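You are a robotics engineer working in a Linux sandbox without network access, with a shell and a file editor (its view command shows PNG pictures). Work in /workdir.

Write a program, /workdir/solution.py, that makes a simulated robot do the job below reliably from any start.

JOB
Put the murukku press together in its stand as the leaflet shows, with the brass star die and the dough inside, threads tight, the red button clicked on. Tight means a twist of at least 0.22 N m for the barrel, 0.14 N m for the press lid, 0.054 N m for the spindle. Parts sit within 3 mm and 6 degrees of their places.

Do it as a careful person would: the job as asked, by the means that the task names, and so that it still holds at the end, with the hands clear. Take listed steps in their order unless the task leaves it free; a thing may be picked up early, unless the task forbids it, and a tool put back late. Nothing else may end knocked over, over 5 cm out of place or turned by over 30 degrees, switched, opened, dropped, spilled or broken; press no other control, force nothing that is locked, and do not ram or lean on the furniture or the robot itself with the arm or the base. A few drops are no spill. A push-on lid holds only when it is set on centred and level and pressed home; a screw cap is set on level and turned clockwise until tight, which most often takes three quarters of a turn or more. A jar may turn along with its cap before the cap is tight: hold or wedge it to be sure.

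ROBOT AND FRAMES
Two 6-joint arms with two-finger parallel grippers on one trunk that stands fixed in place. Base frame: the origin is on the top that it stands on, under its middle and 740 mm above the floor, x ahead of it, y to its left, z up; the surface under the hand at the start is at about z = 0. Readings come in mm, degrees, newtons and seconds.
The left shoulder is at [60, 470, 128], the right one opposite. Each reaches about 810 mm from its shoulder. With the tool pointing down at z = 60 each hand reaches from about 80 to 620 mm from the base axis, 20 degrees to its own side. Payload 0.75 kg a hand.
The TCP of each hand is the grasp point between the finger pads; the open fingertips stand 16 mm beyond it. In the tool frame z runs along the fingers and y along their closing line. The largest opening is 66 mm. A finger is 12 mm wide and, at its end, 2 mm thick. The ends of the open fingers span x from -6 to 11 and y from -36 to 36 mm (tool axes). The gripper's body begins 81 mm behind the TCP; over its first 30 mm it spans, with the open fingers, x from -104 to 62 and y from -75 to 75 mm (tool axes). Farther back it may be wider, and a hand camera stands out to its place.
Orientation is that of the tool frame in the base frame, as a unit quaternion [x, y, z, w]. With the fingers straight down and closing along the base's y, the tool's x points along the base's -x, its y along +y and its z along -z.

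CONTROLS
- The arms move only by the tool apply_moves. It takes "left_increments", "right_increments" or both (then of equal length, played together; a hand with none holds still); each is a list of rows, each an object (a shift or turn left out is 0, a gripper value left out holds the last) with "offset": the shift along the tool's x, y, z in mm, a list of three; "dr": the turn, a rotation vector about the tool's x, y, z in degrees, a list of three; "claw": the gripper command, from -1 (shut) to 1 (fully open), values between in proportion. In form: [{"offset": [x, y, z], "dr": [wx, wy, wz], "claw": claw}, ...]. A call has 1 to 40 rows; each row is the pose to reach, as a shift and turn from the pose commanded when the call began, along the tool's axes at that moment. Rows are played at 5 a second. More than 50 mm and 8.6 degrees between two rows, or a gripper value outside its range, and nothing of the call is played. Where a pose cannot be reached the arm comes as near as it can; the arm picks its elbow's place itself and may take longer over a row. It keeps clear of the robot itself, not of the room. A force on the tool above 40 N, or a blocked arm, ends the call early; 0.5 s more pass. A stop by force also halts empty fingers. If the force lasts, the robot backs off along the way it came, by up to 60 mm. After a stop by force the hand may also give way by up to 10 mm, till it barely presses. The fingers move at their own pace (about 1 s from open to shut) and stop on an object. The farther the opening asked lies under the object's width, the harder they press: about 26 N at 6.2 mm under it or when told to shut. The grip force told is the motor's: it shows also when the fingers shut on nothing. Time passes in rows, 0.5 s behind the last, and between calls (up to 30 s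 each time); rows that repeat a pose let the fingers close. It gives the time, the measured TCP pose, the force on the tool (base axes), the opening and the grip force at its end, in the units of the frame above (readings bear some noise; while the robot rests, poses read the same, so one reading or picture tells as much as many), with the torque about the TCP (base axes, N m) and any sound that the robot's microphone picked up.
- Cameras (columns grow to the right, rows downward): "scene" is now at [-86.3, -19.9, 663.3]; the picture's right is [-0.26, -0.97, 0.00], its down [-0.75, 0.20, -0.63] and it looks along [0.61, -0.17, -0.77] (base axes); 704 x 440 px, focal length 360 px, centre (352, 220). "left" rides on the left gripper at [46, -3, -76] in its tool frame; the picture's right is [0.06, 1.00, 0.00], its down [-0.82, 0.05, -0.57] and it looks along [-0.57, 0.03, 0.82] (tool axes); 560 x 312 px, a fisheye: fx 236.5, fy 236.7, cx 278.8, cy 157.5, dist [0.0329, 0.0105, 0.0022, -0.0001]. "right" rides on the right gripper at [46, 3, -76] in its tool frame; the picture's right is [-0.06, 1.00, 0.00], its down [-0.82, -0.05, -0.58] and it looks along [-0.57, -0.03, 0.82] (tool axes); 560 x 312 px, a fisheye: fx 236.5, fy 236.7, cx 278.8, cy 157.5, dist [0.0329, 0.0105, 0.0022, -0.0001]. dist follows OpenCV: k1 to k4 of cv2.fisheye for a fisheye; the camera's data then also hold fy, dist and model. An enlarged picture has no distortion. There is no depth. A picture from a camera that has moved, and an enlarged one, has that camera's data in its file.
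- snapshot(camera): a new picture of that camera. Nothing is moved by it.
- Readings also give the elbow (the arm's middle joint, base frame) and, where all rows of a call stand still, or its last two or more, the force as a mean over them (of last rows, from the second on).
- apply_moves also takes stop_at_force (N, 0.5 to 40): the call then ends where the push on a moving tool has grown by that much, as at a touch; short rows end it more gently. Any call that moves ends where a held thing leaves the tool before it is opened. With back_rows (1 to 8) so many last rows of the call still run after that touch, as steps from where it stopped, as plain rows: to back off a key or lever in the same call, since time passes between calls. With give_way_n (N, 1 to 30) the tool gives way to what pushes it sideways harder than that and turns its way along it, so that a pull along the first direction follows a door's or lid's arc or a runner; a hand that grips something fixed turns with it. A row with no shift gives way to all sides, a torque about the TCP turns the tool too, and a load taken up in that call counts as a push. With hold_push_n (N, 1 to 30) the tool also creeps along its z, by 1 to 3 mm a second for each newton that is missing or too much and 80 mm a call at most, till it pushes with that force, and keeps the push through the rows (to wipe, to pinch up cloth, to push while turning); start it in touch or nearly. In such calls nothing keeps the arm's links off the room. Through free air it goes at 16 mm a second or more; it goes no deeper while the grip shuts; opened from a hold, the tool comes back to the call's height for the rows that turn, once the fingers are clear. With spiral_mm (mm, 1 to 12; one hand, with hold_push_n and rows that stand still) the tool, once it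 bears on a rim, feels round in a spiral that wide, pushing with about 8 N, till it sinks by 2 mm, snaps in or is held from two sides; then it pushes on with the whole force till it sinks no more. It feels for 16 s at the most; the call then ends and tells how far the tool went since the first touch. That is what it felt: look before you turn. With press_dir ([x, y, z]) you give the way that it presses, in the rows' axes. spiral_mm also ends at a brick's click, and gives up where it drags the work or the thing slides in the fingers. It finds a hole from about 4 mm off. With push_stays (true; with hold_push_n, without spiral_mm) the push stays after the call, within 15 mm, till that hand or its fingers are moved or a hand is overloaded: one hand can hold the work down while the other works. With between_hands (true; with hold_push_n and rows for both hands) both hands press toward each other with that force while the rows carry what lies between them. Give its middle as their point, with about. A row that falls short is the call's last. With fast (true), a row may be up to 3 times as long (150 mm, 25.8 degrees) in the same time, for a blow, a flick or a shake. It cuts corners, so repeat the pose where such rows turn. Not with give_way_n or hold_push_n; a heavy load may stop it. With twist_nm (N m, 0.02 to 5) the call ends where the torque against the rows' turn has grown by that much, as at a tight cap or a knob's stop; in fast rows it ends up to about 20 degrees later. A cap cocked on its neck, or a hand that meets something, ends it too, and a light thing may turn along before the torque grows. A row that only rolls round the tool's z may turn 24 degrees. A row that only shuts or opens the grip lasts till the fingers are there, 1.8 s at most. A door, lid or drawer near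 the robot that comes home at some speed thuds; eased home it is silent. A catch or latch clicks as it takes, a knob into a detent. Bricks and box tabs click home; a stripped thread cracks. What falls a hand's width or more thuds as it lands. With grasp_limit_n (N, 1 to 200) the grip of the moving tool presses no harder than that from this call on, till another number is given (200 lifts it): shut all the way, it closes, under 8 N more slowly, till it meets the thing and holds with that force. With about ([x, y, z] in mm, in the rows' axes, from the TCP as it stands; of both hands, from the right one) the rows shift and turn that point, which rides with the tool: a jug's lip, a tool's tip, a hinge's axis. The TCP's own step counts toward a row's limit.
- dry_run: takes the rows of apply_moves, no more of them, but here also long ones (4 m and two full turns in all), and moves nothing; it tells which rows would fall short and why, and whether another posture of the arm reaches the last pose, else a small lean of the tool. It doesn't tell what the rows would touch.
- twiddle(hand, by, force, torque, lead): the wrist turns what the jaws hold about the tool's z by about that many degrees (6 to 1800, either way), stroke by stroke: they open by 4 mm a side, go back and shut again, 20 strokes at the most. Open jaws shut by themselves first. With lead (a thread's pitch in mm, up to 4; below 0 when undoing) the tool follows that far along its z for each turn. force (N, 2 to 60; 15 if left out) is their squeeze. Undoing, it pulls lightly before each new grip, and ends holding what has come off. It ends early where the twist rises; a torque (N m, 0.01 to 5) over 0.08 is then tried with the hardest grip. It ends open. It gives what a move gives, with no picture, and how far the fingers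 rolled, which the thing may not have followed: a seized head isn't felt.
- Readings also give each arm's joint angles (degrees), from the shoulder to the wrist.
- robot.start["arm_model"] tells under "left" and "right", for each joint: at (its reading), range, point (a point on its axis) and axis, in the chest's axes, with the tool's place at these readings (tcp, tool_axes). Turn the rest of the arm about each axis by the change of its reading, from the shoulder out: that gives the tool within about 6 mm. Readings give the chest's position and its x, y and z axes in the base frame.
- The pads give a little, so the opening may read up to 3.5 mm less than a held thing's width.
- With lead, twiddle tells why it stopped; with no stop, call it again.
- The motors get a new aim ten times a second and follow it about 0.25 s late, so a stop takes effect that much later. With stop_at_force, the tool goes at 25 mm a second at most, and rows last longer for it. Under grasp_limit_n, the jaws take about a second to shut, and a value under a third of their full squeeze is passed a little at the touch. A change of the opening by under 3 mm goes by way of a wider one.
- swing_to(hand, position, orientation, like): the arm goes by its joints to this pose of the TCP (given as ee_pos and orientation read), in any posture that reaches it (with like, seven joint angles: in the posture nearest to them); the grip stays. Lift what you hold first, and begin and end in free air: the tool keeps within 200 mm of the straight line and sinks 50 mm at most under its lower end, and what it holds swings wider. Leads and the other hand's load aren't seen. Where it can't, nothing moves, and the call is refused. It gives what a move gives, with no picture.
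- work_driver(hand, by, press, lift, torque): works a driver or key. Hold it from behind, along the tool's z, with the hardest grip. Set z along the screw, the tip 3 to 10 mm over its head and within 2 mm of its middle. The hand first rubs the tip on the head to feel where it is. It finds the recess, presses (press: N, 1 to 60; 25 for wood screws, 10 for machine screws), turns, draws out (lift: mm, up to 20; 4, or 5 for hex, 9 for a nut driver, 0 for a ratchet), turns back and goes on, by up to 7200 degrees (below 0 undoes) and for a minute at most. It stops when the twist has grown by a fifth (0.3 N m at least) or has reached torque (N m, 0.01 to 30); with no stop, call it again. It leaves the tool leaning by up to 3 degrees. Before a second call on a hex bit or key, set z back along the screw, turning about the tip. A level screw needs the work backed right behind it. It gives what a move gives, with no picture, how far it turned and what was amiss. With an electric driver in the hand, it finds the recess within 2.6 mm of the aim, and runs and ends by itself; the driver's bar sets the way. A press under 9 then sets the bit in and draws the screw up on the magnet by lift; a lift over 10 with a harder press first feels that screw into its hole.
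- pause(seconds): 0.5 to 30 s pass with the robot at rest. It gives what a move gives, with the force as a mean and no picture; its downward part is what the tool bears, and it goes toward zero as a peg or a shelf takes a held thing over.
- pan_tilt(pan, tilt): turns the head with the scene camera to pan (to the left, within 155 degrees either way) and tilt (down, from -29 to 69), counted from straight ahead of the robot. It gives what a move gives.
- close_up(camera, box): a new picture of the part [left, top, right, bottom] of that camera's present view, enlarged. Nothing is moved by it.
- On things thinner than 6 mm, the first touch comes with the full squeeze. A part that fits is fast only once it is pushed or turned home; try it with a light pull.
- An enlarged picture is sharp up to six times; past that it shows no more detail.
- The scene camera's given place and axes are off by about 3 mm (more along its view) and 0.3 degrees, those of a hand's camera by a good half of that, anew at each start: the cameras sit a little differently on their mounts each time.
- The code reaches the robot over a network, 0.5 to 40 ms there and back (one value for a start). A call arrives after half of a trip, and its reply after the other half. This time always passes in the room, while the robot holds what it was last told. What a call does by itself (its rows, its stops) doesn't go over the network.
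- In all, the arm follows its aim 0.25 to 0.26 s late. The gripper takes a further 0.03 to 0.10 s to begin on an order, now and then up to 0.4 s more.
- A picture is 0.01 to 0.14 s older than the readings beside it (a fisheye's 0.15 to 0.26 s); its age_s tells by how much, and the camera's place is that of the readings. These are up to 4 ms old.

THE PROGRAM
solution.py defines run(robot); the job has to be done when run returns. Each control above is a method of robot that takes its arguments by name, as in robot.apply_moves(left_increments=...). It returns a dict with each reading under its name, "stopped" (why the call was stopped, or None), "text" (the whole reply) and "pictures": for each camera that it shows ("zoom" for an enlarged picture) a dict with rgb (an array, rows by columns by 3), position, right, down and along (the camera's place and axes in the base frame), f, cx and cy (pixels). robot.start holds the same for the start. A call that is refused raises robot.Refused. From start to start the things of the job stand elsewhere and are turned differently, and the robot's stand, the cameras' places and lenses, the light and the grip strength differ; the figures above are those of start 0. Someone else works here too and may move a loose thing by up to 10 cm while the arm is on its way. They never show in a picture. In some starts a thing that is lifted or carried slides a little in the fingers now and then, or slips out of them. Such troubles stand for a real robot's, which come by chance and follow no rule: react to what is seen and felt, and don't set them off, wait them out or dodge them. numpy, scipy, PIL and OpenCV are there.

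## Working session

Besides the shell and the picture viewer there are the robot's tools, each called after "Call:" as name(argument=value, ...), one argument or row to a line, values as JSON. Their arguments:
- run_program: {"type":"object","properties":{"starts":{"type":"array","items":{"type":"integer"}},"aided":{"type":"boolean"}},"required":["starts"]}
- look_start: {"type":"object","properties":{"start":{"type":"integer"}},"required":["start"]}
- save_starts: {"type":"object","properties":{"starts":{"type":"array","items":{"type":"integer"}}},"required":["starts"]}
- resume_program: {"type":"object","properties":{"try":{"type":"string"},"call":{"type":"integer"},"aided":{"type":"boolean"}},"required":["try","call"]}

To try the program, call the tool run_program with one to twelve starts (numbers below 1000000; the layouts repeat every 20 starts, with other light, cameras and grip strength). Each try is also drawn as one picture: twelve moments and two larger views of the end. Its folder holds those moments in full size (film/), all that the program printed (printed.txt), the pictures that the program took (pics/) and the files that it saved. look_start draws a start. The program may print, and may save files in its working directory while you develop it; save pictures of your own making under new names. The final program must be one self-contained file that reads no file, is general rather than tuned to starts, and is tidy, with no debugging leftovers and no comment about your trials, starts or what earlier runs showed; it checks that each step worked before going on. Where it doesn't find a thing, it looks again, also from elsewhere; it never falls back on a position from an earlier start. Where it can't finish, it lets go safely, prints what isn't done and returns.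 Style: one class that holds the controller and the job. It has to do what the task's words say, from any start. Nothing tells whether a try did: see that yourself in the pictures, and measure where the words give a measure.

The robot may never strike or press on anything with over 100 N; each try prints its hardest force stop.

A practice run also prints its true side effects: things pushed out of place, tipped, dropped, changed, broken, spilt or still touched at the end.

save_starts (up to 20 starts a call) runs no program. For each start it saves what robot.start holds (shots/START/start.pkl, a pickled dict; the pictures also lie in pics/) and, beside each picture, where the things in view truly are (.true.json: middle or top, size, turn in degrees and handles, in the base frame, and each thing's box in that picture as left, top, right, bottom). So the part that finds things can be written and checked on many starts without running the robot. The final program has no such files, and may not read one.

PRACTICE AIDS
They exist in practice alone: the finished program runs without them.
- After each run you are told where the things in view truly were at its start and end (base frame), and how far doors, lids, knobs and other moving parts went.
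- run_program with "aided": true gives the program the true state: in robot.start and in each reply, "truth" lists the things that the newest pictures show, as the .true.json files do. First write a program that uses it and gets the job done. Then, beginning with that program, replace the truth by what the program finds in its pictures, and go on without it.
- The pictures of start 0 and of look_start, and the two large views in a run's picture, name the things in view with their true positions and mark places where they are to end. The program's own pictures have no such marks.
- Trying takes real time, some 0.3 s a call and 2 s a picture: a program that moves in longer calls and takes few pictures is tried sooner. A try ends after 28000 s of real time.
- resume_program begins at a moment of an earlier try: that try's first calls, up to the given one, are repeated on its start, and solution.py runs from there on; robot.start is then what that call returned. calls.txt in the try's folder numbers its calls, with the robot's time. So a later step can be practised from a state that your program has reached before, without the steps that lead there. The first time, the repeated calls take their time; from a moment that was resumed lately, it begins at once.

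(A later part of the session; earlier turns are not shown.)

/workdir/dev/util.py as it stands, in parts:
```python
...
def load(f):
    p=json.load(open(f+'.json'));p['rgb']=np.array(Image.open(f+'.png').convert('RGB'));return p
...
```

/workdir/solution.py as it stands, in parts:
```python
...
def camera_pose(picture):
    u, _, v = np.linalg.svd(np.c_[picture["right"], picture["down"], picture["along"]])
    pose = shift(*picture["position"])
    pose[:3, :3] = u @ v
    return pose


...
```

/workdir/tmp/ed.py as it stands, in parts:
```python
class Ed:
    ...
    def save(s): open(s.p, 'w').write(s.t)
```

Call:
run_program(
  starts=[184,185,186,187,188,189,190,192,193,194,196,200],
)

```text
start 184: the program ran to its end; ended at 852 s after 624 calls; force stops 0; side effects: none; picture: runs/041_start184/film.png
truly, at the start (base frame, mm): die cup middle [268.0, 230.0, 24.0], turned 168.0 degrees; star die middle [425.0, 330.0, 26.0], turned -90.0 degrees; dough roll middle [286.0, 142.0, 42.0], turned -142.0 degrees; piston middle [267.0, -92.0, 30.0], turned 33.0 degrees; press crank middle [364.0, -78.0, 36.0], turned -96.0 degrees; barrel middle [265.0, 388.0, 60.0], turned -144.0 degrees; press lid middle [385.0, -357.0, 26.0], turned 101.0 degrees; spindle middle [415.0, -170.0, 59.0], turned -90.0 degrees; end button middle [464.0, -194.0, 20.0], turned 175.0 degrees; iron stand middle [395.0, 80.0, 26.0], turned -90.0 degrees; ribbon die middle [425.0, 250.0, 26.0], turned -90.0 degrees; press board middle [460.0, 80.0, 19.0], turned -90.0 degrees; leaflet middle [628.0, 280.0, 145.0], turned -90.0 degrees; sev die middle [425.0, 410.0, 26.0], turned -90.0 degrees
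truly, at the end (base frame, mm): die cup middle [394.0, 80.0, 42.0], turned 148.0 degrees; press crank middle [404.0, 49.0, 238.0], turned -72.0 degrees; barrel middle [394.0, 80.0, 93.0], turned 174.0 degrees; press lid middle [394.0, 80.0, 145.0], turned 23.0 degrees; spindle middle [394.0, 80.0, 190.0], turned -69.0 degrees; end button middle [394.0, 80.0, 235.0], turned 114.0 degrees; sev die middle [425.0, 410.0, 26.0], turned -90.0 degrees; ribbon die middle [425.0, 250.0, 26.0], turned -90.0 degrees; leaflet middle [628.0, 280.0, 145.0], turned -90.0 degrees
The barrel is tight: the wrist reads 0.44 N m, its own friction included.
The lid is tight: the wrist reads 0.46 N m, its own friction included.
The spindle is tight: the wrist reads 0.28 N m, its own friction included.
The press is put together.

start 185: the program ran to its end; ended at 849 s after 621 calls; force stops 0; side effects: none; picture: runs/041_start185/film.png
truly, at the start (base frame, mm): die cup middle [204.0, 14.0, 24.0], turned -179.0 degrees; star die middle [425.0, 330.0, 26.0], turned -90.0 degrees; dough roll middle [222.0, -140.0, 42.0], turned 58.0 degrees; piston middle [472.0, -348.0, 28.0], turned 84.0 degrees; press crank middle [513.0, -133.0, 36.0], turned 71.0 degrees; barrel middle [321.0, 400.0, 60.0], turned 14.0 degrees; press lid middle [525.0, 11.0, 26.0], turned -50.0 degrees; spindle middle [415.0, -170.0, 59.0], turned -90.0 degrees; end button middle [294.0, 14.0, 20.0], turned 63.0 degrees; iron stand middle [395.0, 80.0, 26.0], turned -90.0 degrees; ribbon die middle [425.0, 250.0, 26.0], turned -90.0 degrees; press board middle [460.0, 80.0, 19.0], turned -90.0 degrees; leaflet middle [628.0, 280.0, 145.0], turned -90.0 degrees; sev die middle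 [425.0, 410.0, 26.0], turned -90.0 degrees
truly, at the end (base frame, mm): die cup middle [395.0, 80.0, 42.0], turned -153.0 degrees; press crank middle [417.0, 55.0, 238.0], turned -49.0 degrees; barrel middle [395.0, 80.0, 93.0], turned -29.0 degrees; press lid middle [395.0, 80.0, 145.0], turned -58.0 degrees; spindle middle [395.0, 80.0, 190.0], turned -49.0 degrees; end button middle [395.0, 80.0, 235.0], turned 83.0 degrees; sev die middle [425.0, 410.0, 26.0], turned -90.0 degrees; ribbon die middle [425.0, 250.0, 26.0], turned -90.0 degrees; leaflet middle [628.0, 280.0, 145.0], turned -90.0 degrees
The barrel is tight: the wrist reads 0.41 N m, its own friction included.
The lid is tight: the wrist reads 0.35 N m, its own friction included.
The spindle is tight: the wrist reads 0.24 N m, its own friction included.
The press is put together.

start 186: the program ran to its end; ended at 926 s after 681 calls; force stops 0; side effects: none; picture: runs/041_start186/film.png
truly, at the start (base frame, mm): die cup middle [344.0, 296.0, 24.0], turned -146.0 degrees; star die middle [425.0, 280.0, 26.0], turned -90.0 degrees; dough roll middle [478.0, -129.0, 42.0], turned -131.0 degrees; piston middle [199.0, 23.0, 28.0], turned -176.0 degrees; press crank middle [292.0, -191.0, 36.0], turned -19.0 degrees; barrel middle [227.0, 124.0, 60.0], turned -178.0 degrees; press lid middle [226.0, -49.0, 26.0], turned 159.0 degrees; spindle middle [415.0, -220.0, 59.0], turned -90.0 degrees; end button middle [209.0, -143.0, 20.0], turned -14.0 degrees; iron stand middle [395.0, 30.0, 26.0], turned -90.0 degrees; ribbon die middle [425.0, 200.0, 26.0], turned -90.0 degrees; press board middle [460.0, 30.0, 19.0], turned -90.0 degrees; leaflet middle [628.0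, 230.0, 145.0], turned -90.0 degrees; sev die middle [425.0, 360.0, 26.0], turned -90.0 degrees
truly, at the end (base frame, mm): die cup middle [395.0, 30.0, 42.0], turned -153.0 degrees; press crank middle [415.0, 56.0, 238.0], turned 52.0 degrees; barrel middle [395.0, 30.0, 93.0], turned 163.0 degrees; press lid middle [395.0, 30.0, 145.0], turned 102.0 degrees; spindle middle [395.0, 30.0, 190.0], turned -68.0 degrees; end button middle [395.0, 30.0, 235.0], turned 3.0 degrees; sev die middle [425.0, 360.0, 26.0], turned -90.0 degrees; ribbon die middle [425.0, 200.0, 26.0], turned -90.0 degrees; leaflet middle [628.0, 230.0, 145.0], turned -90.0 degrees
The barrel is tight: the wrist reads 0.52 N m, its own friction included.
The lid is tight: the wrist reads 0.36 N m, its own friction included.
The spindle is tight: the wrist reads 0.31 N m, its own friction included.
the crank has slipped
The press is put together.

start 187: the program ran to its end; ended at 840 s after 607 calls; force stops 0; side effects: none; picture: runs/041_start187/film.png
truly, at the start (base frame, mm): die cup middle [219.0, 33.0, 24.0], turned 70.0 degrees; star die middle [425.0, 330.0, 26.0], turned -90.0 degrees; dough roll middle [197.0, 195.0, 42.0], turned 176.0 degrees; piston middle [247.0, -248.0, 28.0], turned -35.0 degrees; press crank middle [403.0, -219.0, 36.0], turned 177.0 degrees; barrel middle [339.0, 303.0, 60.0], turned -103.0 degrees; press lid middle [204.0, -116.0, 26.0], turned -129.0 degrees; spindle middle [415.0, -170.0, 59.0], turned -90.0 degrees; end button middle [301.0, -29.0, 22.0], turned 35.0 degrees; iron stand middle [395.0, 80.0, 26.0], turned -90.0 degrees; ribbon die middle [425.0, 250.0, 26.0], turned -90.0 degrees; press board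 middle [460.0, 80.0, 19.0], turned -90.0 degrees; sev die middle [425.0, 410.0, 26.0], turned -90.0 degrees; leaflet middle [628.0, 280.0, 145.0], turned -90.0 degrees
truly, at the end (base frame, mm): die cup middle [395.0, 80.0, 42.0], turned 88.0 degrees; press crank middle [412.0, 52.0, 238.0], turned -58.0 degrees; barrel middle [395.0, 80.0, 93.0], turned -138.0 degrees; press lid middle [395.0, 80.0, 145.0], turned -99.0 degrees; spindle middle [395.0, 80.0, 190.0], turned -58.0 degrees; end button middle [395.0, 80.0, 235.0], turned 54.0 degrees; sev die middle [425.0, 410.0, 26.0], turned -90.0 degrees; ribbon die middle [425.0, 250.0, 26.0], turned -90.0 degrees; leaflet middle [628.0, 280.0, 145.0], turned -90.0 degrees
The barrel is tight: the wrist reads 0.44 N m, its own friction included.
The lid is tight: the wrist reads 0.35 N m, its own friction included.
The spindle is tight: the wrist reads 0.25 N m, its own friction included.
The press is put together.

start 188: the program ran to its end; ended at 934 s after 687 calls; force stops 0; side effects: none; picture: runs/041_start188/film.png
truly, at the start (base frame, mm): die cup middle [205.0, 208.0, 24.0], turned 135.0 degrees; star die middle [425.0, 280.0, 26.0], turned -90.0 degrees; dough roll middle [219.0, -198.0, 42.0], turned 53.0 degrees; piston middle [272.0, -322.0, 28.0], turned -147.0 degrees; press crank middle [539.0, -94.0, 36.0], turned 104.0 degrees; barrel middle [331.0, 273.0, 60.0], turned -81.0 degrees; press lid middle [440.0, -388.0, 26.0], turned -39.0 degrees; spindle middle [415.0, -220.0, 59.0], turned -90.0 degrees; end button middle [365.0, -133.0, 20.0], turned -58.0 degrees; iron stand middle [395.0, 30.0, 26.0], turned -90.0 degrees; press board middle [460.0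, 30.0, 19.0], turned -90.0 degrees; ribbon die middle [425.0, 200.0, 26.0], turned -90.0 degrees; leaflet middle [628.0, 230.0, 145.0], turned -90.0 degrees; sev die middle [425.0, 360.0, 26.0], turned -90.0 degrees
truly, at the end (base frame, mm): die cup middle [395.0, 30.0, 42.0], turned 147.0 degrees; press crank middle [406.0, 61.0, 238.0], turned 70.0 degrees; barrel middle [395.0, 30.0, 93.0], turned -108.0 degrees; press lid middle [395.0, 30.0, 145.0], turned -25.0 degrees; spindle middle [395.0, 30.0, 190.0], turned -49.0 degrees; end button middle [395.0, 30.0, 235.0], turned -36.0 degrees; sev die middle [425.0, 360.0, 26.0], turned -90.0 degrees; ribbon die middle [425.0, 200.0, 26.0], turned -90.0 degrees; leaflet middle [628.0, 230.0, 145.0], turned -90.0 degrees
The barrel is tight: the wrist reads 0.50 N m, its own friction included.
The lid is tight: the wrist reads 0.37 N m, its own friction included.
The spindle is tight: the wrist reads 0.25 N m, its own friction included.
The press is put together.

start 189: the program ran to its end; ended at 819 s after 588 calls; force stops 0; side effects: none; picture: runs/041_start189/film.png
truly, at the start (base frame, mm): die cup middle [244.0, 167.0, 24.0], turned 94.0 degrees; star die middle [425.0, 330.0, 26.0], turned -90.0 degrees; dough roll middle [507.0, -246.0, 42.0], turned -151.0 degrees; piston middle [359.0, -80.0, 28.0], turned 5.0 degrees; press crank middle [487.0, -58.0, 36.0], turned 89.0 degrees; barrel middle [303.0, 391.0, 60.0], turned 70.0 degrees; press lid middle [208.0, -194.0, 26.0], turned 81.0 degrees; spindle middle [415.0, -170.0, 59.0], turned -90.0 degrees; end button middle [240.0, 6.0, 20.0], turned -104.0 degrees; iron stand middle [395.0, 80.0, 26.0], turned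 -90.0 degrees; ribbon die middle [425.0, 250.0, 26.0], turned -90.0 degrees; press board middle [460.0, 80.0, 19.0], turned -90.0 degrees; leaflet middle [628.0, 280.0, 145.0], turned -90.0 degrees; sev die middle [425.0, 410.0, 26.0], turned -90.0 degrees
truly, at the end (base frame, mm): die cup middle [395.0, 80.0, 42.0], turned 87.0 degrees; press crank middle [404.0, 48.0, 238.0], turned -74.0 degrees; barrel middle [395.0, 80.0, 93.0], turned 27.0 degrees; press lid middle [395.0, 80.0, 145.0], turned 113.0 degrees; spindle middle [395.0, 80.0, 190.0], turned -74.0 degrees; end button middle [395.0, 80.0, 235.0], turned -90.0 degrees; sev die middle [425.0, 410.0, 26.0], turned -90.0 degrees; ribbon die middle [425.0, 250.0, 26.0], turned -90.0 degrees; leaflet middle [628.0, 280.0, 145.0], turned -90.0 degrees
The barrel is tight: the wrist reads 0.48 N m, its own friction included.
The lid is tight: the wrist reads 0.35 N m, its own friction included.
The spindle is tight: the wrist reads 0.33 N m, its own friction included.
The press is put together.

start 190: the program ran to its end; ended at 896 s after 657 calls; force stops 0; side effects: none; picture: runs/041_start190/film.png
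truly, at the start (base frame, mm): die cup middle [196.0, 163.0, 24.0], turned 74.0 degrees; star die middle [425.0, 330.0, 26.0], turned -90.0 degrees; dough roll middle [260.0, -21.0, 42.0], turned -158.0 degrees; piston middle [239.0, -249.0, 28.0], turned -88.0 degrees; press crank middle [467.0, -204.0, 36.0], turned 81.0 degrees; barrel middle [331.0, 340.0, 60.0], turned -56.0 degrees; press lid middle [293.0, -159.0, 26.0], turned -179.0 degrees; spindle middle [415.0, -170.0, 59.0], turned -90.0 degrees; end button middle [199.0, -136.0, 20.0], turned -123.0 degrees; iron stand middle [395.0, 80.0, 26.0], turned -90.0 degrees; press board middle [460.0, 80.0, 19.0], turned -90.0 degrees; ribbon die middle [425.0, 250.0, 26.0], turned -90.0 degrees; leaflet middle [628.0, 280.0, 145.0], turned -90.0 degrees; sev die middle [425.0, 410.0, 26.0], turned -90.0 degrees
truly, at the end (base frame, mm): die cup middle [395.0, 80.0, 42.0], turned 87.0 degrees; press crank middle [414.0, 53.0, 238.0], turned -55.0 degrees; barrel middle [395.0, 80.0, 93.0], turned -90.0 degrees; press lid middle [395.0, 80.0, 145.0], turned -140.0 degrees; spindle middle [395.0, 80.0, 190.0], turned -55.0 degrees; end button middle [395.0, 80.0, 235.0], turned -96.0 degrees; sev die middle [425.0, 410.0, 26.0], turned -90.0 degrees; ribbon die middle [425.0, 250.0, 26.0], turned -90.0 degrees; leaflet middle [628.0, 280.0, 145.0], turned -90.0 degrees
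The barrel is tight: the wrist reads 0.45 N m, its own friction included.
The lid is tight: the wrist reads 0.35 N m, its own friction included.
The spindle is tight: the wrist reads 0.26 N m, its own friction included.
The press is put together.

start 192: the program ran to its end; ended at 871 s after 641 calls; force stops 0; side effects: none; picture: runs/041_start192/film.png
truly, at the start (base frame, mm): die cup middle [258.0, 55.0, 24.0], turned 41.0 degrees; star die middle [425.0, 330.0, 26.0], turned -90.0 degrees; dough roll middle [346.0, -98.0, 42.0], turned 95.0 degrees; piston middle [220.0, -211.0, 28.0], turned 76.0 degrees; press crank middle [205.0, -118.0, 36.0], turned 68.0 degrees; barrel middle [294.0, 313.0, 60.0], turned 69.0 degrees; press lid middle [482.0, -119.0, 26.0], turned -164.0 degrees; spindle middle [415.0, -170.0, 59.0], turned -90.0 degrees; end button middle [536.0, -236.0, 20.0], turned -33.0 degrees; iron stand middle [395.0, 80.0, 26.0], turned -90.0 degrees; press board middle [460.0, 80.0, 19.0], turned -90.0 degrees; ribbon die middle [425.0, 250.0, 26.0], turned -90.0 degrees; leaflet middle [628.0, 280.0, 145.0], turned -90.0 degrees; sev die middle [425.0, 410.0, 26.0], turned -90.0 degrees
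truly, at the end (base frame, mm): die cup middle [395.0, 80.0, 42.0], turned 28.0 degrees; press crank middle [405.0, 48.0, 238.0], turned -72.0 degrees; barrel middle [395.0, 80.0, 93.0], turned 45.0 degrees; press lid middle [395.0, 80.0, 145.0], turned -120.0 degrees; spindle middle [395.0, 80.0, 190.0], turned -72.0 degrees; end button middle [395.0, 80.0, 235.0], turned -95.0 degrees; sev die middle [425.0, 410.0, 26.0], turned -90.0 degrees; ribbon die middle [425.0, 250.0, 26.0], turned -90.0 degrees; leaflet middle [628.0, 280.0, 145.0], turned -90.0 degrees
The barrel is tight: the wrist reads 0.43 N m, its own friction included.
The lid is tight: the wrist reads 0.34 N m, its own friction included.
The spindle is tight: the wrist reads 0.24 N m, its own friction included.
The press is put together.

start 193: the program ran to its end; ended at 822 s after 553 calls; force stops 0; side effects: none; picture: runs/041_start193/film.png
truly, at the start (base frame, mm): die cup middle [165.0, -134.0, 24.0], turned 77.0 degrees; star die middle [375.0, 280.0, 26.0], turned -90.0 degrees; dough roll middle [448.0, -276.0, 42.0], turned 8.0 degrees; piston middle [134.0, -236.0, 24.0], turned 7.0 degrees; press crank middle [262.0, -358.0, 36.0], turned -149.0 degrees; barrel middle [259.0, 228.0, 60.0], turned -117.0 degrees; press lid middle [151.0, 63.0, 26.0], turned 106.0 degrees; spindle middle [365.0, -220.0, 59.0], turned -90.0 degrees; end button middle [352.0, -308.0, 20.0], turned 99.0 degrees; sev die middle [375.0, 360.0, 26.0], turned -90.0 degrees; leaflet middle [578.0, 230.0, 145.0], turned -90.0 degrees; ribbon die middle [375.0, 200.0, 26.0], turned -90.0 degrees
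truly, at the end (base frame, mm): die cup middle [345.0, 30.0, 42.0], turned 87.0 degrees; press crank middle [361.0, 1.0, 238.0], turned -60.0 degrees; barrel middle [345.0, 30.0, 93.0], turned -127.0 degrees; press lid middle [345.0, 30.0, 145.0], turned 106.0 degrees; spindle middle [345.0, 30.0, 190.0], turned -60.0 degrees; end button middle [345.0, 30.0, 235.0], turned 165.0 degrees; sev die middle [375.0, 360.0, 26.0], turned -90.0 degrees; ribbon die middle [375.0, 200.0, 26.0], turned -90.0 degrees; leaflet middle [578.0, 230.0, 145.0], turned -90.0 degrees
The barrel is tight: the wrist reads 0.42 N m, its own friction included.
The lid is tight: the wrist reads 0.35 N m, its own friction included.
The spindle is tight: the wrist reads 0.25 N m, its own friction included.
The press is put together.

start 194: the program ran to its end; ended at 827 s after 579 calls; force stops 0; side effects: none; picture: runs/041_start194/film.png
truly, at the start (base frame, mm): die cup middle [332.0, 320.0, 24.0], turned 5.0 degrees; star die middle [425.0, 230.0, 26.0], turned -90.0 degrees; dough roll middle [267.0, -79.0, 42.0], turned 171.0 degrees; piston middle [185.0, -280.0, 24.0], turned 74.0 degrees; press crank middle [202.0, -35.0, 36.0], turned 95.0 degrees; barrel middle [277.0, 84.0, 60.0], turned -138.0 degrees; press lid middle [482.0, -245.0, 26.0], turned 18.0 degrees; spindle middle [415.0, -270.0, 59.0], turned -90.0 degrees; end button middle [473.0, -353.0, 20.0], turned 142.0 degrees; iron stand middle [395.0, -20.0, 26.0], turned -90.0 degrees; ribbon die middle [425.0, 150.0, 26.0], turned -90.0 degrees; press board middle [460.0, -20.0, 19.0], turned -90.0 degrees; leaflet middle [628.0, 180.0, 145.0], turned -90.0 degrees; sev die middle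 [425.0, 310.0, 26.0], turned -90.0 degrees
truly, at the end (base frame, mm): die cup middle [395.0, -19.0, 42.0], turned -33.0 degrees; star die middle [395.0, -19.0, 44.0], turned -112.0 degrees; dough roll middle [397.0, -19.0, 76.0], turned 160.0 degrees; piston middle [395.0, -19.0, 122.0], turned -47.0 degrees; press crank middle [401.0, 13.0, 238.0], turned 80.0 degrees; barrel middle [395.0, -19.0, 93.0], turned -153.0 degrees; press lid middle [395.0, -19.0, 145.0], turned 35.0 degrees; spindle middle [395.0, -19.0, 190.0], turned -39.0 degrees; end button middle [395.0, -19.0, 235.0], turned 177.0 degrees; sev die middle [425.0, 310.0, 26.0], turned -90.0 degrees; ribbon die middle [425.0, 150.0, 26.0], turned -90.0 degrees
The barrel is tight: the wrist reads 0.54 N m, its own friction included.
The lid is tight: the wrist reads 0.35 N m, its own friction included.
The spindle is tight: the wrist reads 0.27 N m, its own friction included.
The press is put together.

start 196: the program ran to its end; ended at 865 s after 642 calls; force stops 0; side effects: none; picture: runs/041_start196/film.png
truly, at the start (base frame, mm): die cup middle [212.0, 379.0, 24.0], turned -91.0 degrees; star die middle [375.0, 280.0, 26.0], turned -90.0 degrees; dough roll middle [274.0, -389.0, 42.0], turned 28.0 degrees; piston middle [441.0, -292.0, 28.0], turned 86.0 degrees; press crank middle [360.0, -300.0, 36.0], turned -89.0 degrees; barrel middle [169.0, 159.0, 60.0], turned 30.0 degrees; press lid middle [149.0, 60.0, 26.0], turned -27.0 degrees; spindle middle [365.0, -220.0, 59.0], turned -90.0 degrees; end button middle [495.0, -110.0, 20.0], turned 27.0 degrees; iron stand middle [345.0, 30.0, 26.0], turned -90.0 degrees; ribbon die middle [375.0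, 200.0, 26.0], turned -90.0 degrees; press board middle [410.0, 30.0, 19.0], turned -90.0 degrees; leaflet middle [578.0, 230.0, 145.0], turned -90.0 degrees; sev die middle [375.0, 360.0, 26.0], turned -90.0 degrees
truly, at the end (base frame, mm): die cup middle [345.0, 30.0, 42.0], turned -153.0 degrees; press crank middle [353.0, 62.0, 238.0], turned 76.0 degrees; barrel middle [345.0, 30.0, 93.0], turned 30.0 degrees; press lid middle [345.0, 30.0, 145.0], turned 6.0 degrees; spindle middle [345.0, 30.0, 190.0], turned -44.0 degrees; end button middle [345.0, 30.0, 235.0], turned 48.0 degrees; sev die middle [375.0, 360.0, 26.0], turned -90.0 degrees; ribbon die middle [375.0, 200.0, 26.0], turned -90.0 degrees; leaflet middle [578.0, 230.0, 145.0], turned -90.0 degrees
The barrel is tight: the wrist reads 0.48 N m, its own friction included.
The lid is tight: the wrist reads 0.35 N m, its own friction included.
The spindle is tight: the wrist reads 0.26 N m, its own friction included.
The press is put together.

start 200: the program ran to its end; ended at 945 s after 648 calls; force stops 0; side effects: none; picture: runs/041_start200/film.png
truly, at the start (base frame, mm): die cup middle [280.0, 38.0, 24.0], turned -2.0 degrees; star die middle [425.0, 280.0, 26.0], turned -90.0 degrees; dough roll middle [395.0, -282.0, 42.0], turned 179.0 degrees; piston middle [196.0, -62.0, 28.0], turned 110.0 degrees; press crank middle [175.0, -263.0, 18.0], turned 122.0 degrees; barrel middle [352.0, 218.0, 60.0], turned 50.0 degrees; press lid middle [331.0, -203.0, 26.0], turned 109.0 degrees; spindle middle [415.0, -220.0, 59.0], turned -90.0 degrees; end button middle [295.0, -67.0, 20.0], turned 25.0 degrees; iron stand middle [395.0, 30.0, 26.0], turned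 -90.0 degrees; press board middle [460.0, 30.0, 19.0], turned -90.0 degrees; ribbon die middle [425.0, 200.0, 26.0], turned -90.0 degrees; leaflet middle [628.0, 230.0, 145.0], turned -90.0 degrees; sev die middle [425.0, 360.0, 26.0], turned -90.0 degrees
truly, at the end (base frame, mm): die cup middle [395.0, 30.0, 42.0], turned -33.0 degrees; press crank middle [407.0, -1.0, 238.0], turned -68.0 degrees; barrel middle [395.0, 30.0, 93.0], turned 28.0 degrees; press lid middle [395.0, 30.0, 145.0], turned 129.0 degrees; spindle middle [395.0, 30.0, 190.0], turned -68.0 degrees; end button middle [395.0, 30.0, 235.0], turned 46.0 degrees; sev die middle [425.0, 360.0, 26.0], turned -90.0 degrees; ribbon die middle [425.0, 200.0, 26.0], turned -90.0 degrees; leaflet middle [628.0, 230.0, 145.0], turned -90.0 degrees
The barrel is tight: the wrist reads 0.54 N m, its own friction included.
The lid is tight: the wrist reads 0.36 N m, its own friction included.
The spindle is tight: the wrist reads 0.32 N m, its own friction included.
the crank needs another grip
The press is put together.
```

```bash
cd /workdir; cat > dev/inner.py <<'E'
import glob,json,os,numpy as np,cv2
tiles=[]
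for d in sorted(glob.glob('runs/04[01]_start*')):
    s=int(d.split('start')[1]);L=s%20
    st=np.array((395,30) if L in(0,6,8) else (345,30) if L in(13,16) else (395,-20) if L==14 else (395,80))
    visits=[];near=False
    for f in sorted(glob.glob(d+'/pics/*_zoom.json'),key=lambda f:int(os.path.basename(f).split('_')[0])):
        j=json.load(open(f));p=np.array(j['position'])
        if p[2]>550:continue
        h,w=cv2.imread(f[:-4]+'png').shape[:2]
        v=np.array(j['along'])+np.array(j['right'])*(w/2-j['cx'])/j['f']+np.array(j['down'])*(h/2-j['cy'])/j['f'];v/=np.linalg.norm(v)
        now=np.linalg.norm((p+np.outer(np.linspace(70,220,30),v))[:,:2]-st,axis=1).min()<30
        if now and not near:visits.append(f)
        if now:visits[-1]=f
        near=now
    row=[]
    for k in (1,3,4):
        im=cv2.imread(visits[k][:-4]+'png');r=150/max(im.shape[:2]);im=cv2.resize(im,None,fx=r,fy=r,interpolation=cv2.INTER_AREA)[:150,:150];t=np.zeros((150,150,3),np.uint8);t[:im.shape[0],:im.shape[1]]=im;row.append(t)
    t=np.hstack(row+[np.zeros((150,6,3),np.uint8)]);cv2.putText(t,str(s),(2,14),0,.5,(0,0,255),2);tiles.append(t);print(s,len(visits),end='; ')
cv2.imwrite('tmp/b.png',np.vstack([np.hstack(tiles[k:k+3]) for k in range(0,24,3)]))
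E
python dev/inner.py; for s in 040_start175 040_start178 041_start186; do echo; echo $s; ls runs/$s/pics | grep scene.png; done
```

```text
174 9; 175 9; 176 9; 177 9; 178 9; 179 9; 180 9; 181 9; 182 9; 183 9; 191 9; 231 9; 184 9; 185 9; 186 9; 187 9; 188 9; 189 9; 190 9; 192 9; 193 9; 194 9; 196 9; 200 9; 
040_start175
000_scene.png
008_scene.png
396_scene.png

040_start178
000_scene.png
008_scene.png
293_scene.png
324_scene.png

041_start186
000_scene.png
008_scene.png
617_scene.png
```

View /workdir/tmp/b.png

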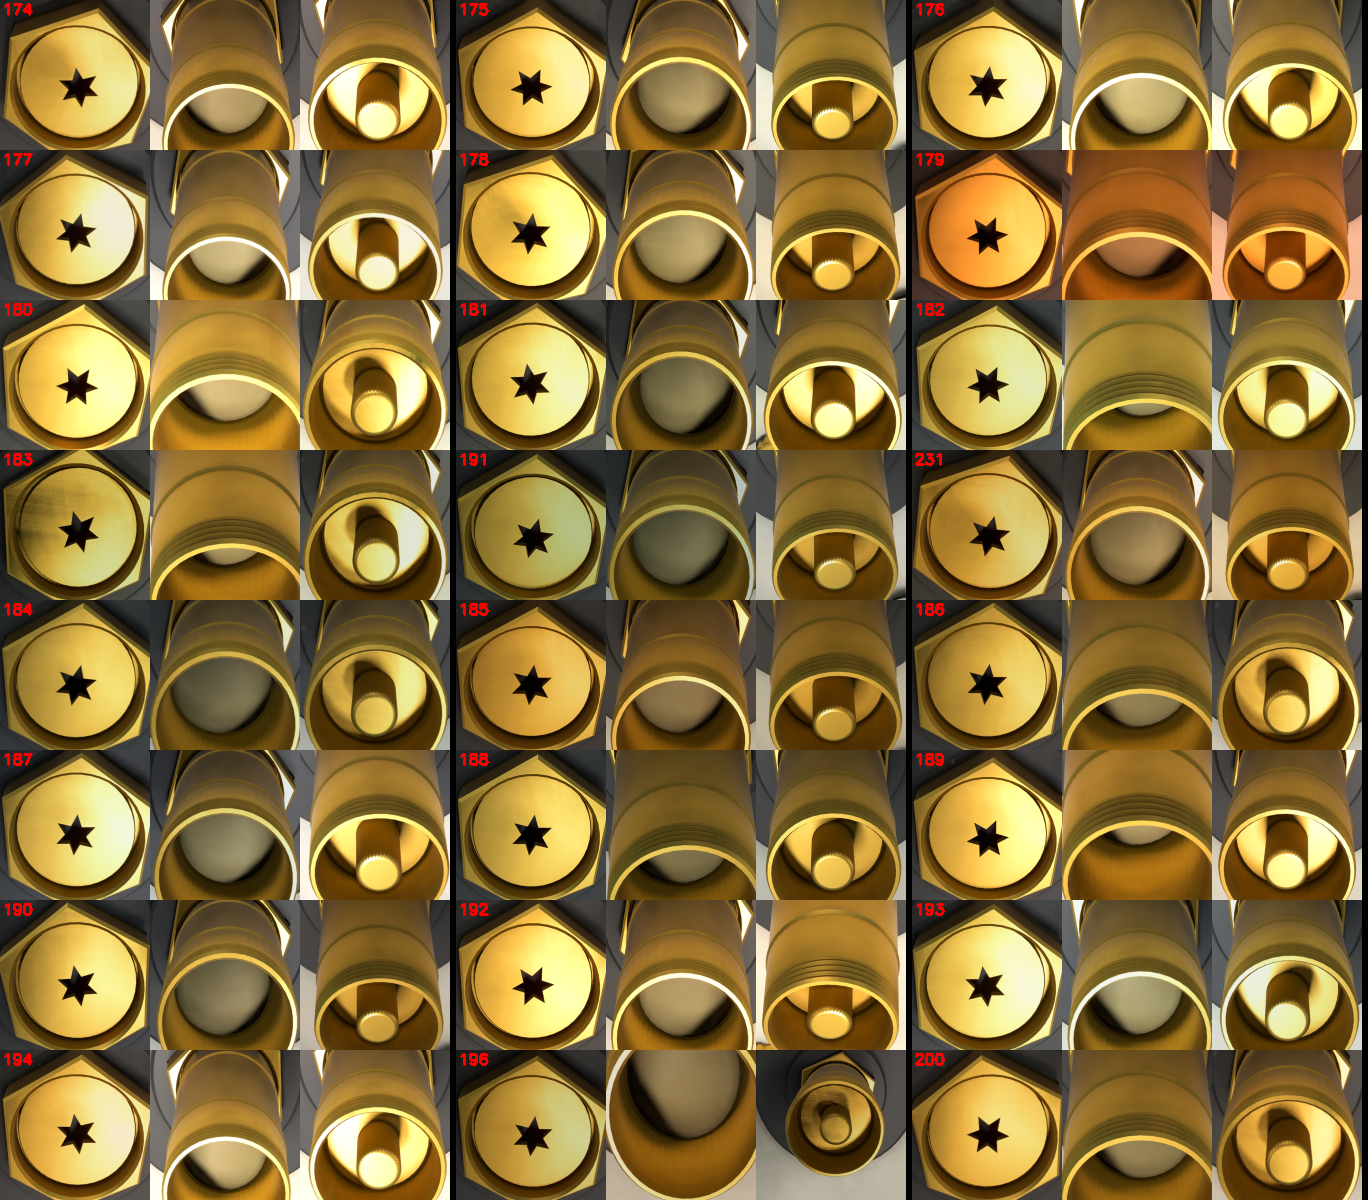

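```bash
cd /workdir && cmp solution.py dev/press_v15.py && echo same && python3 -m py_compile solution.py && echo compiles && wc -l solution.py && grep -n "open(\|truth\|pickle\|imwrite\|\.save(" solution.py; grep -n "^class \|^def " solution.py; ls runs | tail -30
```

```text
same
compiles
1779 solution.py
22:def shift(x=0.0, y=0.0, z=0.0):
28:def turn(axis, degrees):
36:def inv(pose):
43:def carry(pose, points):
47:def to_vector(pose):
51:def from_vector(vector):
57:def between(a, b, share):
61:def apart(a, b):
67:def yaw_of(pose):
71:def tilt_of(pose):
75:def pointing(heading, pitch):
95:def shoulder(hand):
99:def link_frames(hand, joints):
109:def tool_pose(hand, joints):
113:def joints_for(hand, pose):
128:def cone(radius, z0, z1, top=None, x=0.0, hole=False):
135:def hull(corners, hole=False):
145:def hexagon(flats, z0, z1, top=None, hole=False):
150:def box(xs, ys, zs):
155:def fingers(opening):
162:def finger_outline(opening):
203:def inside(shape, points, grow=0.0):
220:def corners_of(shape):
224:def edge_points(shape, eye, step):
255:def hidden(points, eye, shape, pose, grow):
272:def skin(shape, step):
286:def painted(name):
291:def core(shape):
303:def camera_pose(picture):
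310:def project(picture, camera, points):
323:def sight_lines(picture, camera, pixels):
335:def at_height(picture, camera, pixels, z):
340:def in_view(picture, pixels):
348:def visible_edges(picture, camera, shape, pose, screens=(), spacing=4.0):
361:def smooth(picture):
367:def edge_normals(picture, camera, points, directions):
374:def nearest_edges(picture, pixels, normals, reach):
392:def edge_support(picture, pixels, normals, spread):
416:def leeway(mm, degrees):
421:def unknown(pose, mm=0.0, degrees=0.0):
426:def surprise(link):
431:def product(chain):
438:def fit_edges(pictures, eye, bodies, screens, reaches):
494:def best_move(views, camera, frame, spread, tries=1500):
530:def ramp(values, low, high):
534:def tint(picture, colour):
556:def resampled(picture, lens, size):
563:def attitudes(name, tilt):
570:def end_over_end(name, pose):
574:def tipped(name, axis, degrees):
581:def outline_of(picture, camera, corners):
585:def sample(image, pixels):
590:def slide_over(picture, camera, name, pose, moves, free):
628:def hold(height, width, sides=ANY, x=0.0):
633:def step(onto, rest, hover, down, sunk, grasp, toppled, turns=ANY, steepest=50, righting=None, squeeze=200, lean=5,
643:def thread(height, depth, opening, pitch, travel, stop, tight):
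669:class PressAssembler:
1778:def run(robot):
038_start166
038_start167
038_start168
038_start171
038_start173
039_start171
040_start174
040_start175
040_start176
040_start177
040_start178
040_start179
040_start180
040_start181
040_start182
040_start183
040_start191
040_start231
041_start184
041_start185
041_start186
041_start187
041_start188
041_start189
041_start190
041_start192
041_start193
041_start194
041_start196
041_start200
```

```bash
cd /workdir && python3 - <<'E'
from PIL import Image, ImageDraw
fs=['runs/040_start175/pics/396_scene.png','runs/040_start178/pics/293_scene.png','runs/040_start178/pics/324_scene.png','runs/041_start186/pics/617_scene.png']
W,H=704,440
M=Image.new('RGB',(2*W,2*H))
for i,f in enumerate(fs):
    im=Image.open(f).convert('RGB').resize((W,H))
    ImageDraw.Draw(im).text((5,5),f,fill=(255,0,0))
    M.paste(im,((i%2)*W,(i//2)*H))
M.save('tmp/slips.png')
E
for r in 040_start175 040_start178 041_start186 040_start174 040_start180 041_start200; do echo == $r; cat runs/$r/printed.txt; done
```

```text
== 040_start175
The barrel is tight: the wrist reads 0.43 N m, its own friction included.
The lid is tight: the wrist reads 0.34 N m, its own friction included.
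the spindle has slipped
The spindle is tight: the wrist reads 0.35 N m, its own friction included.
The press is put together.
== 040_start178
The barrel is tight: the wrist reads 0.45 N m, its own friction included.
the dough has slipped
the dough has slipped
The lid is tight: the wrist reads 0.38 N m, its own friction included.
The spindle is tight: the wrist reads 0.27 N m, its own friction included.
The press is put together.
== 041_start186
The barrel is tight: the wrist reads 0.52 N m, its own friction included.
The lid is tight: the wrist reads 0.36 N m, its own friction included.
The spindle is tight: the wrist reads 0.31 N m, its own friction included.
the crank has slipped
The press is put together.
== 040_start174
the barrel is not where it was
The barrel is tight: the wrist reads 0.49 N m, its own friction included.
The lid is tight: the wrist reads 0.36 N m, its own friction included.
The spindle is tight: the wrist reads 0.25 N m, its own friction included.
The press is put together.
== 040_start180
The barrel is tight: the wrist reads 0.51 N m, its own friction included.
The lid is tight: the wrist reads 0.35 N m, its own friction included.
The spindle is tight: the wrist reads 0.36 N m, its own friction included.
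the crank needs another grip
The press is put together.
== 041_start200
The barrel is tight: the wrist reads 0.54 N m, its own friction included.
The lid is tight: the wrist reads 0.36 N m, its own friction included.
The spindle is tight: the wrist reads 0.32 N m, its own friction included.
the crank needs another grip
The press is put together.
```

View /workdir/tmp/slips.png

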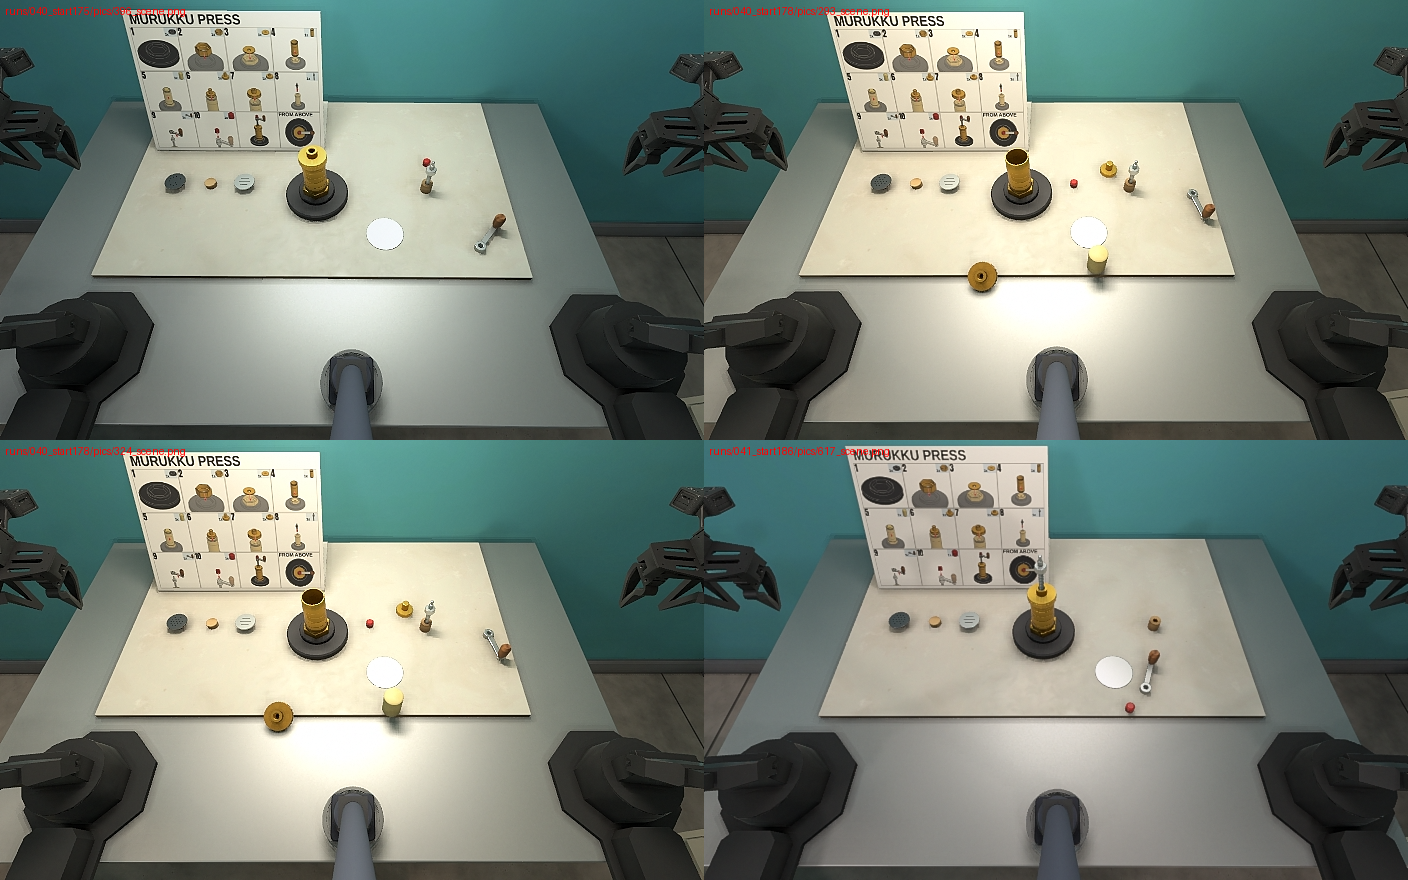

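```bash
cd /workdir && cmp solution.py dev/press_v15.py && echo "unchanged" && grep -l "The press is put together" runs/04[01]_start*/printed.txt | wc -l && ls -d runs/04[01]_start* | wc -l && grep -H -v "is tight\|put together" runs/04[01]_start*/printed.txt; for p in barrel lid spindle; do grep -h "The $p is tight" runs/04[01]_start*/printed.txt | awk '{print $8}' | sort -n | sed -n '1p;$p' | xargs echo $p; done
```

```text
unchanged
24
24
runs/040_start174/printed.txt:the barrel is not where it was
runs/040_start175/printed.txt:the spindle has slipped
runs/040_start178/printed.txt:the dough has slipped
runs/040_start178/printed.txt:the dough has slipped
runs/040_start180/printed.txt:the crank needs another grip
runs/041_start186/printed.txt:the crank has slipped
runs/041_start200/printed.txt:the crank needs another grip
barrel 0.41 0.66
lid 0.34 0.60
spindle 0.24 0.36
```

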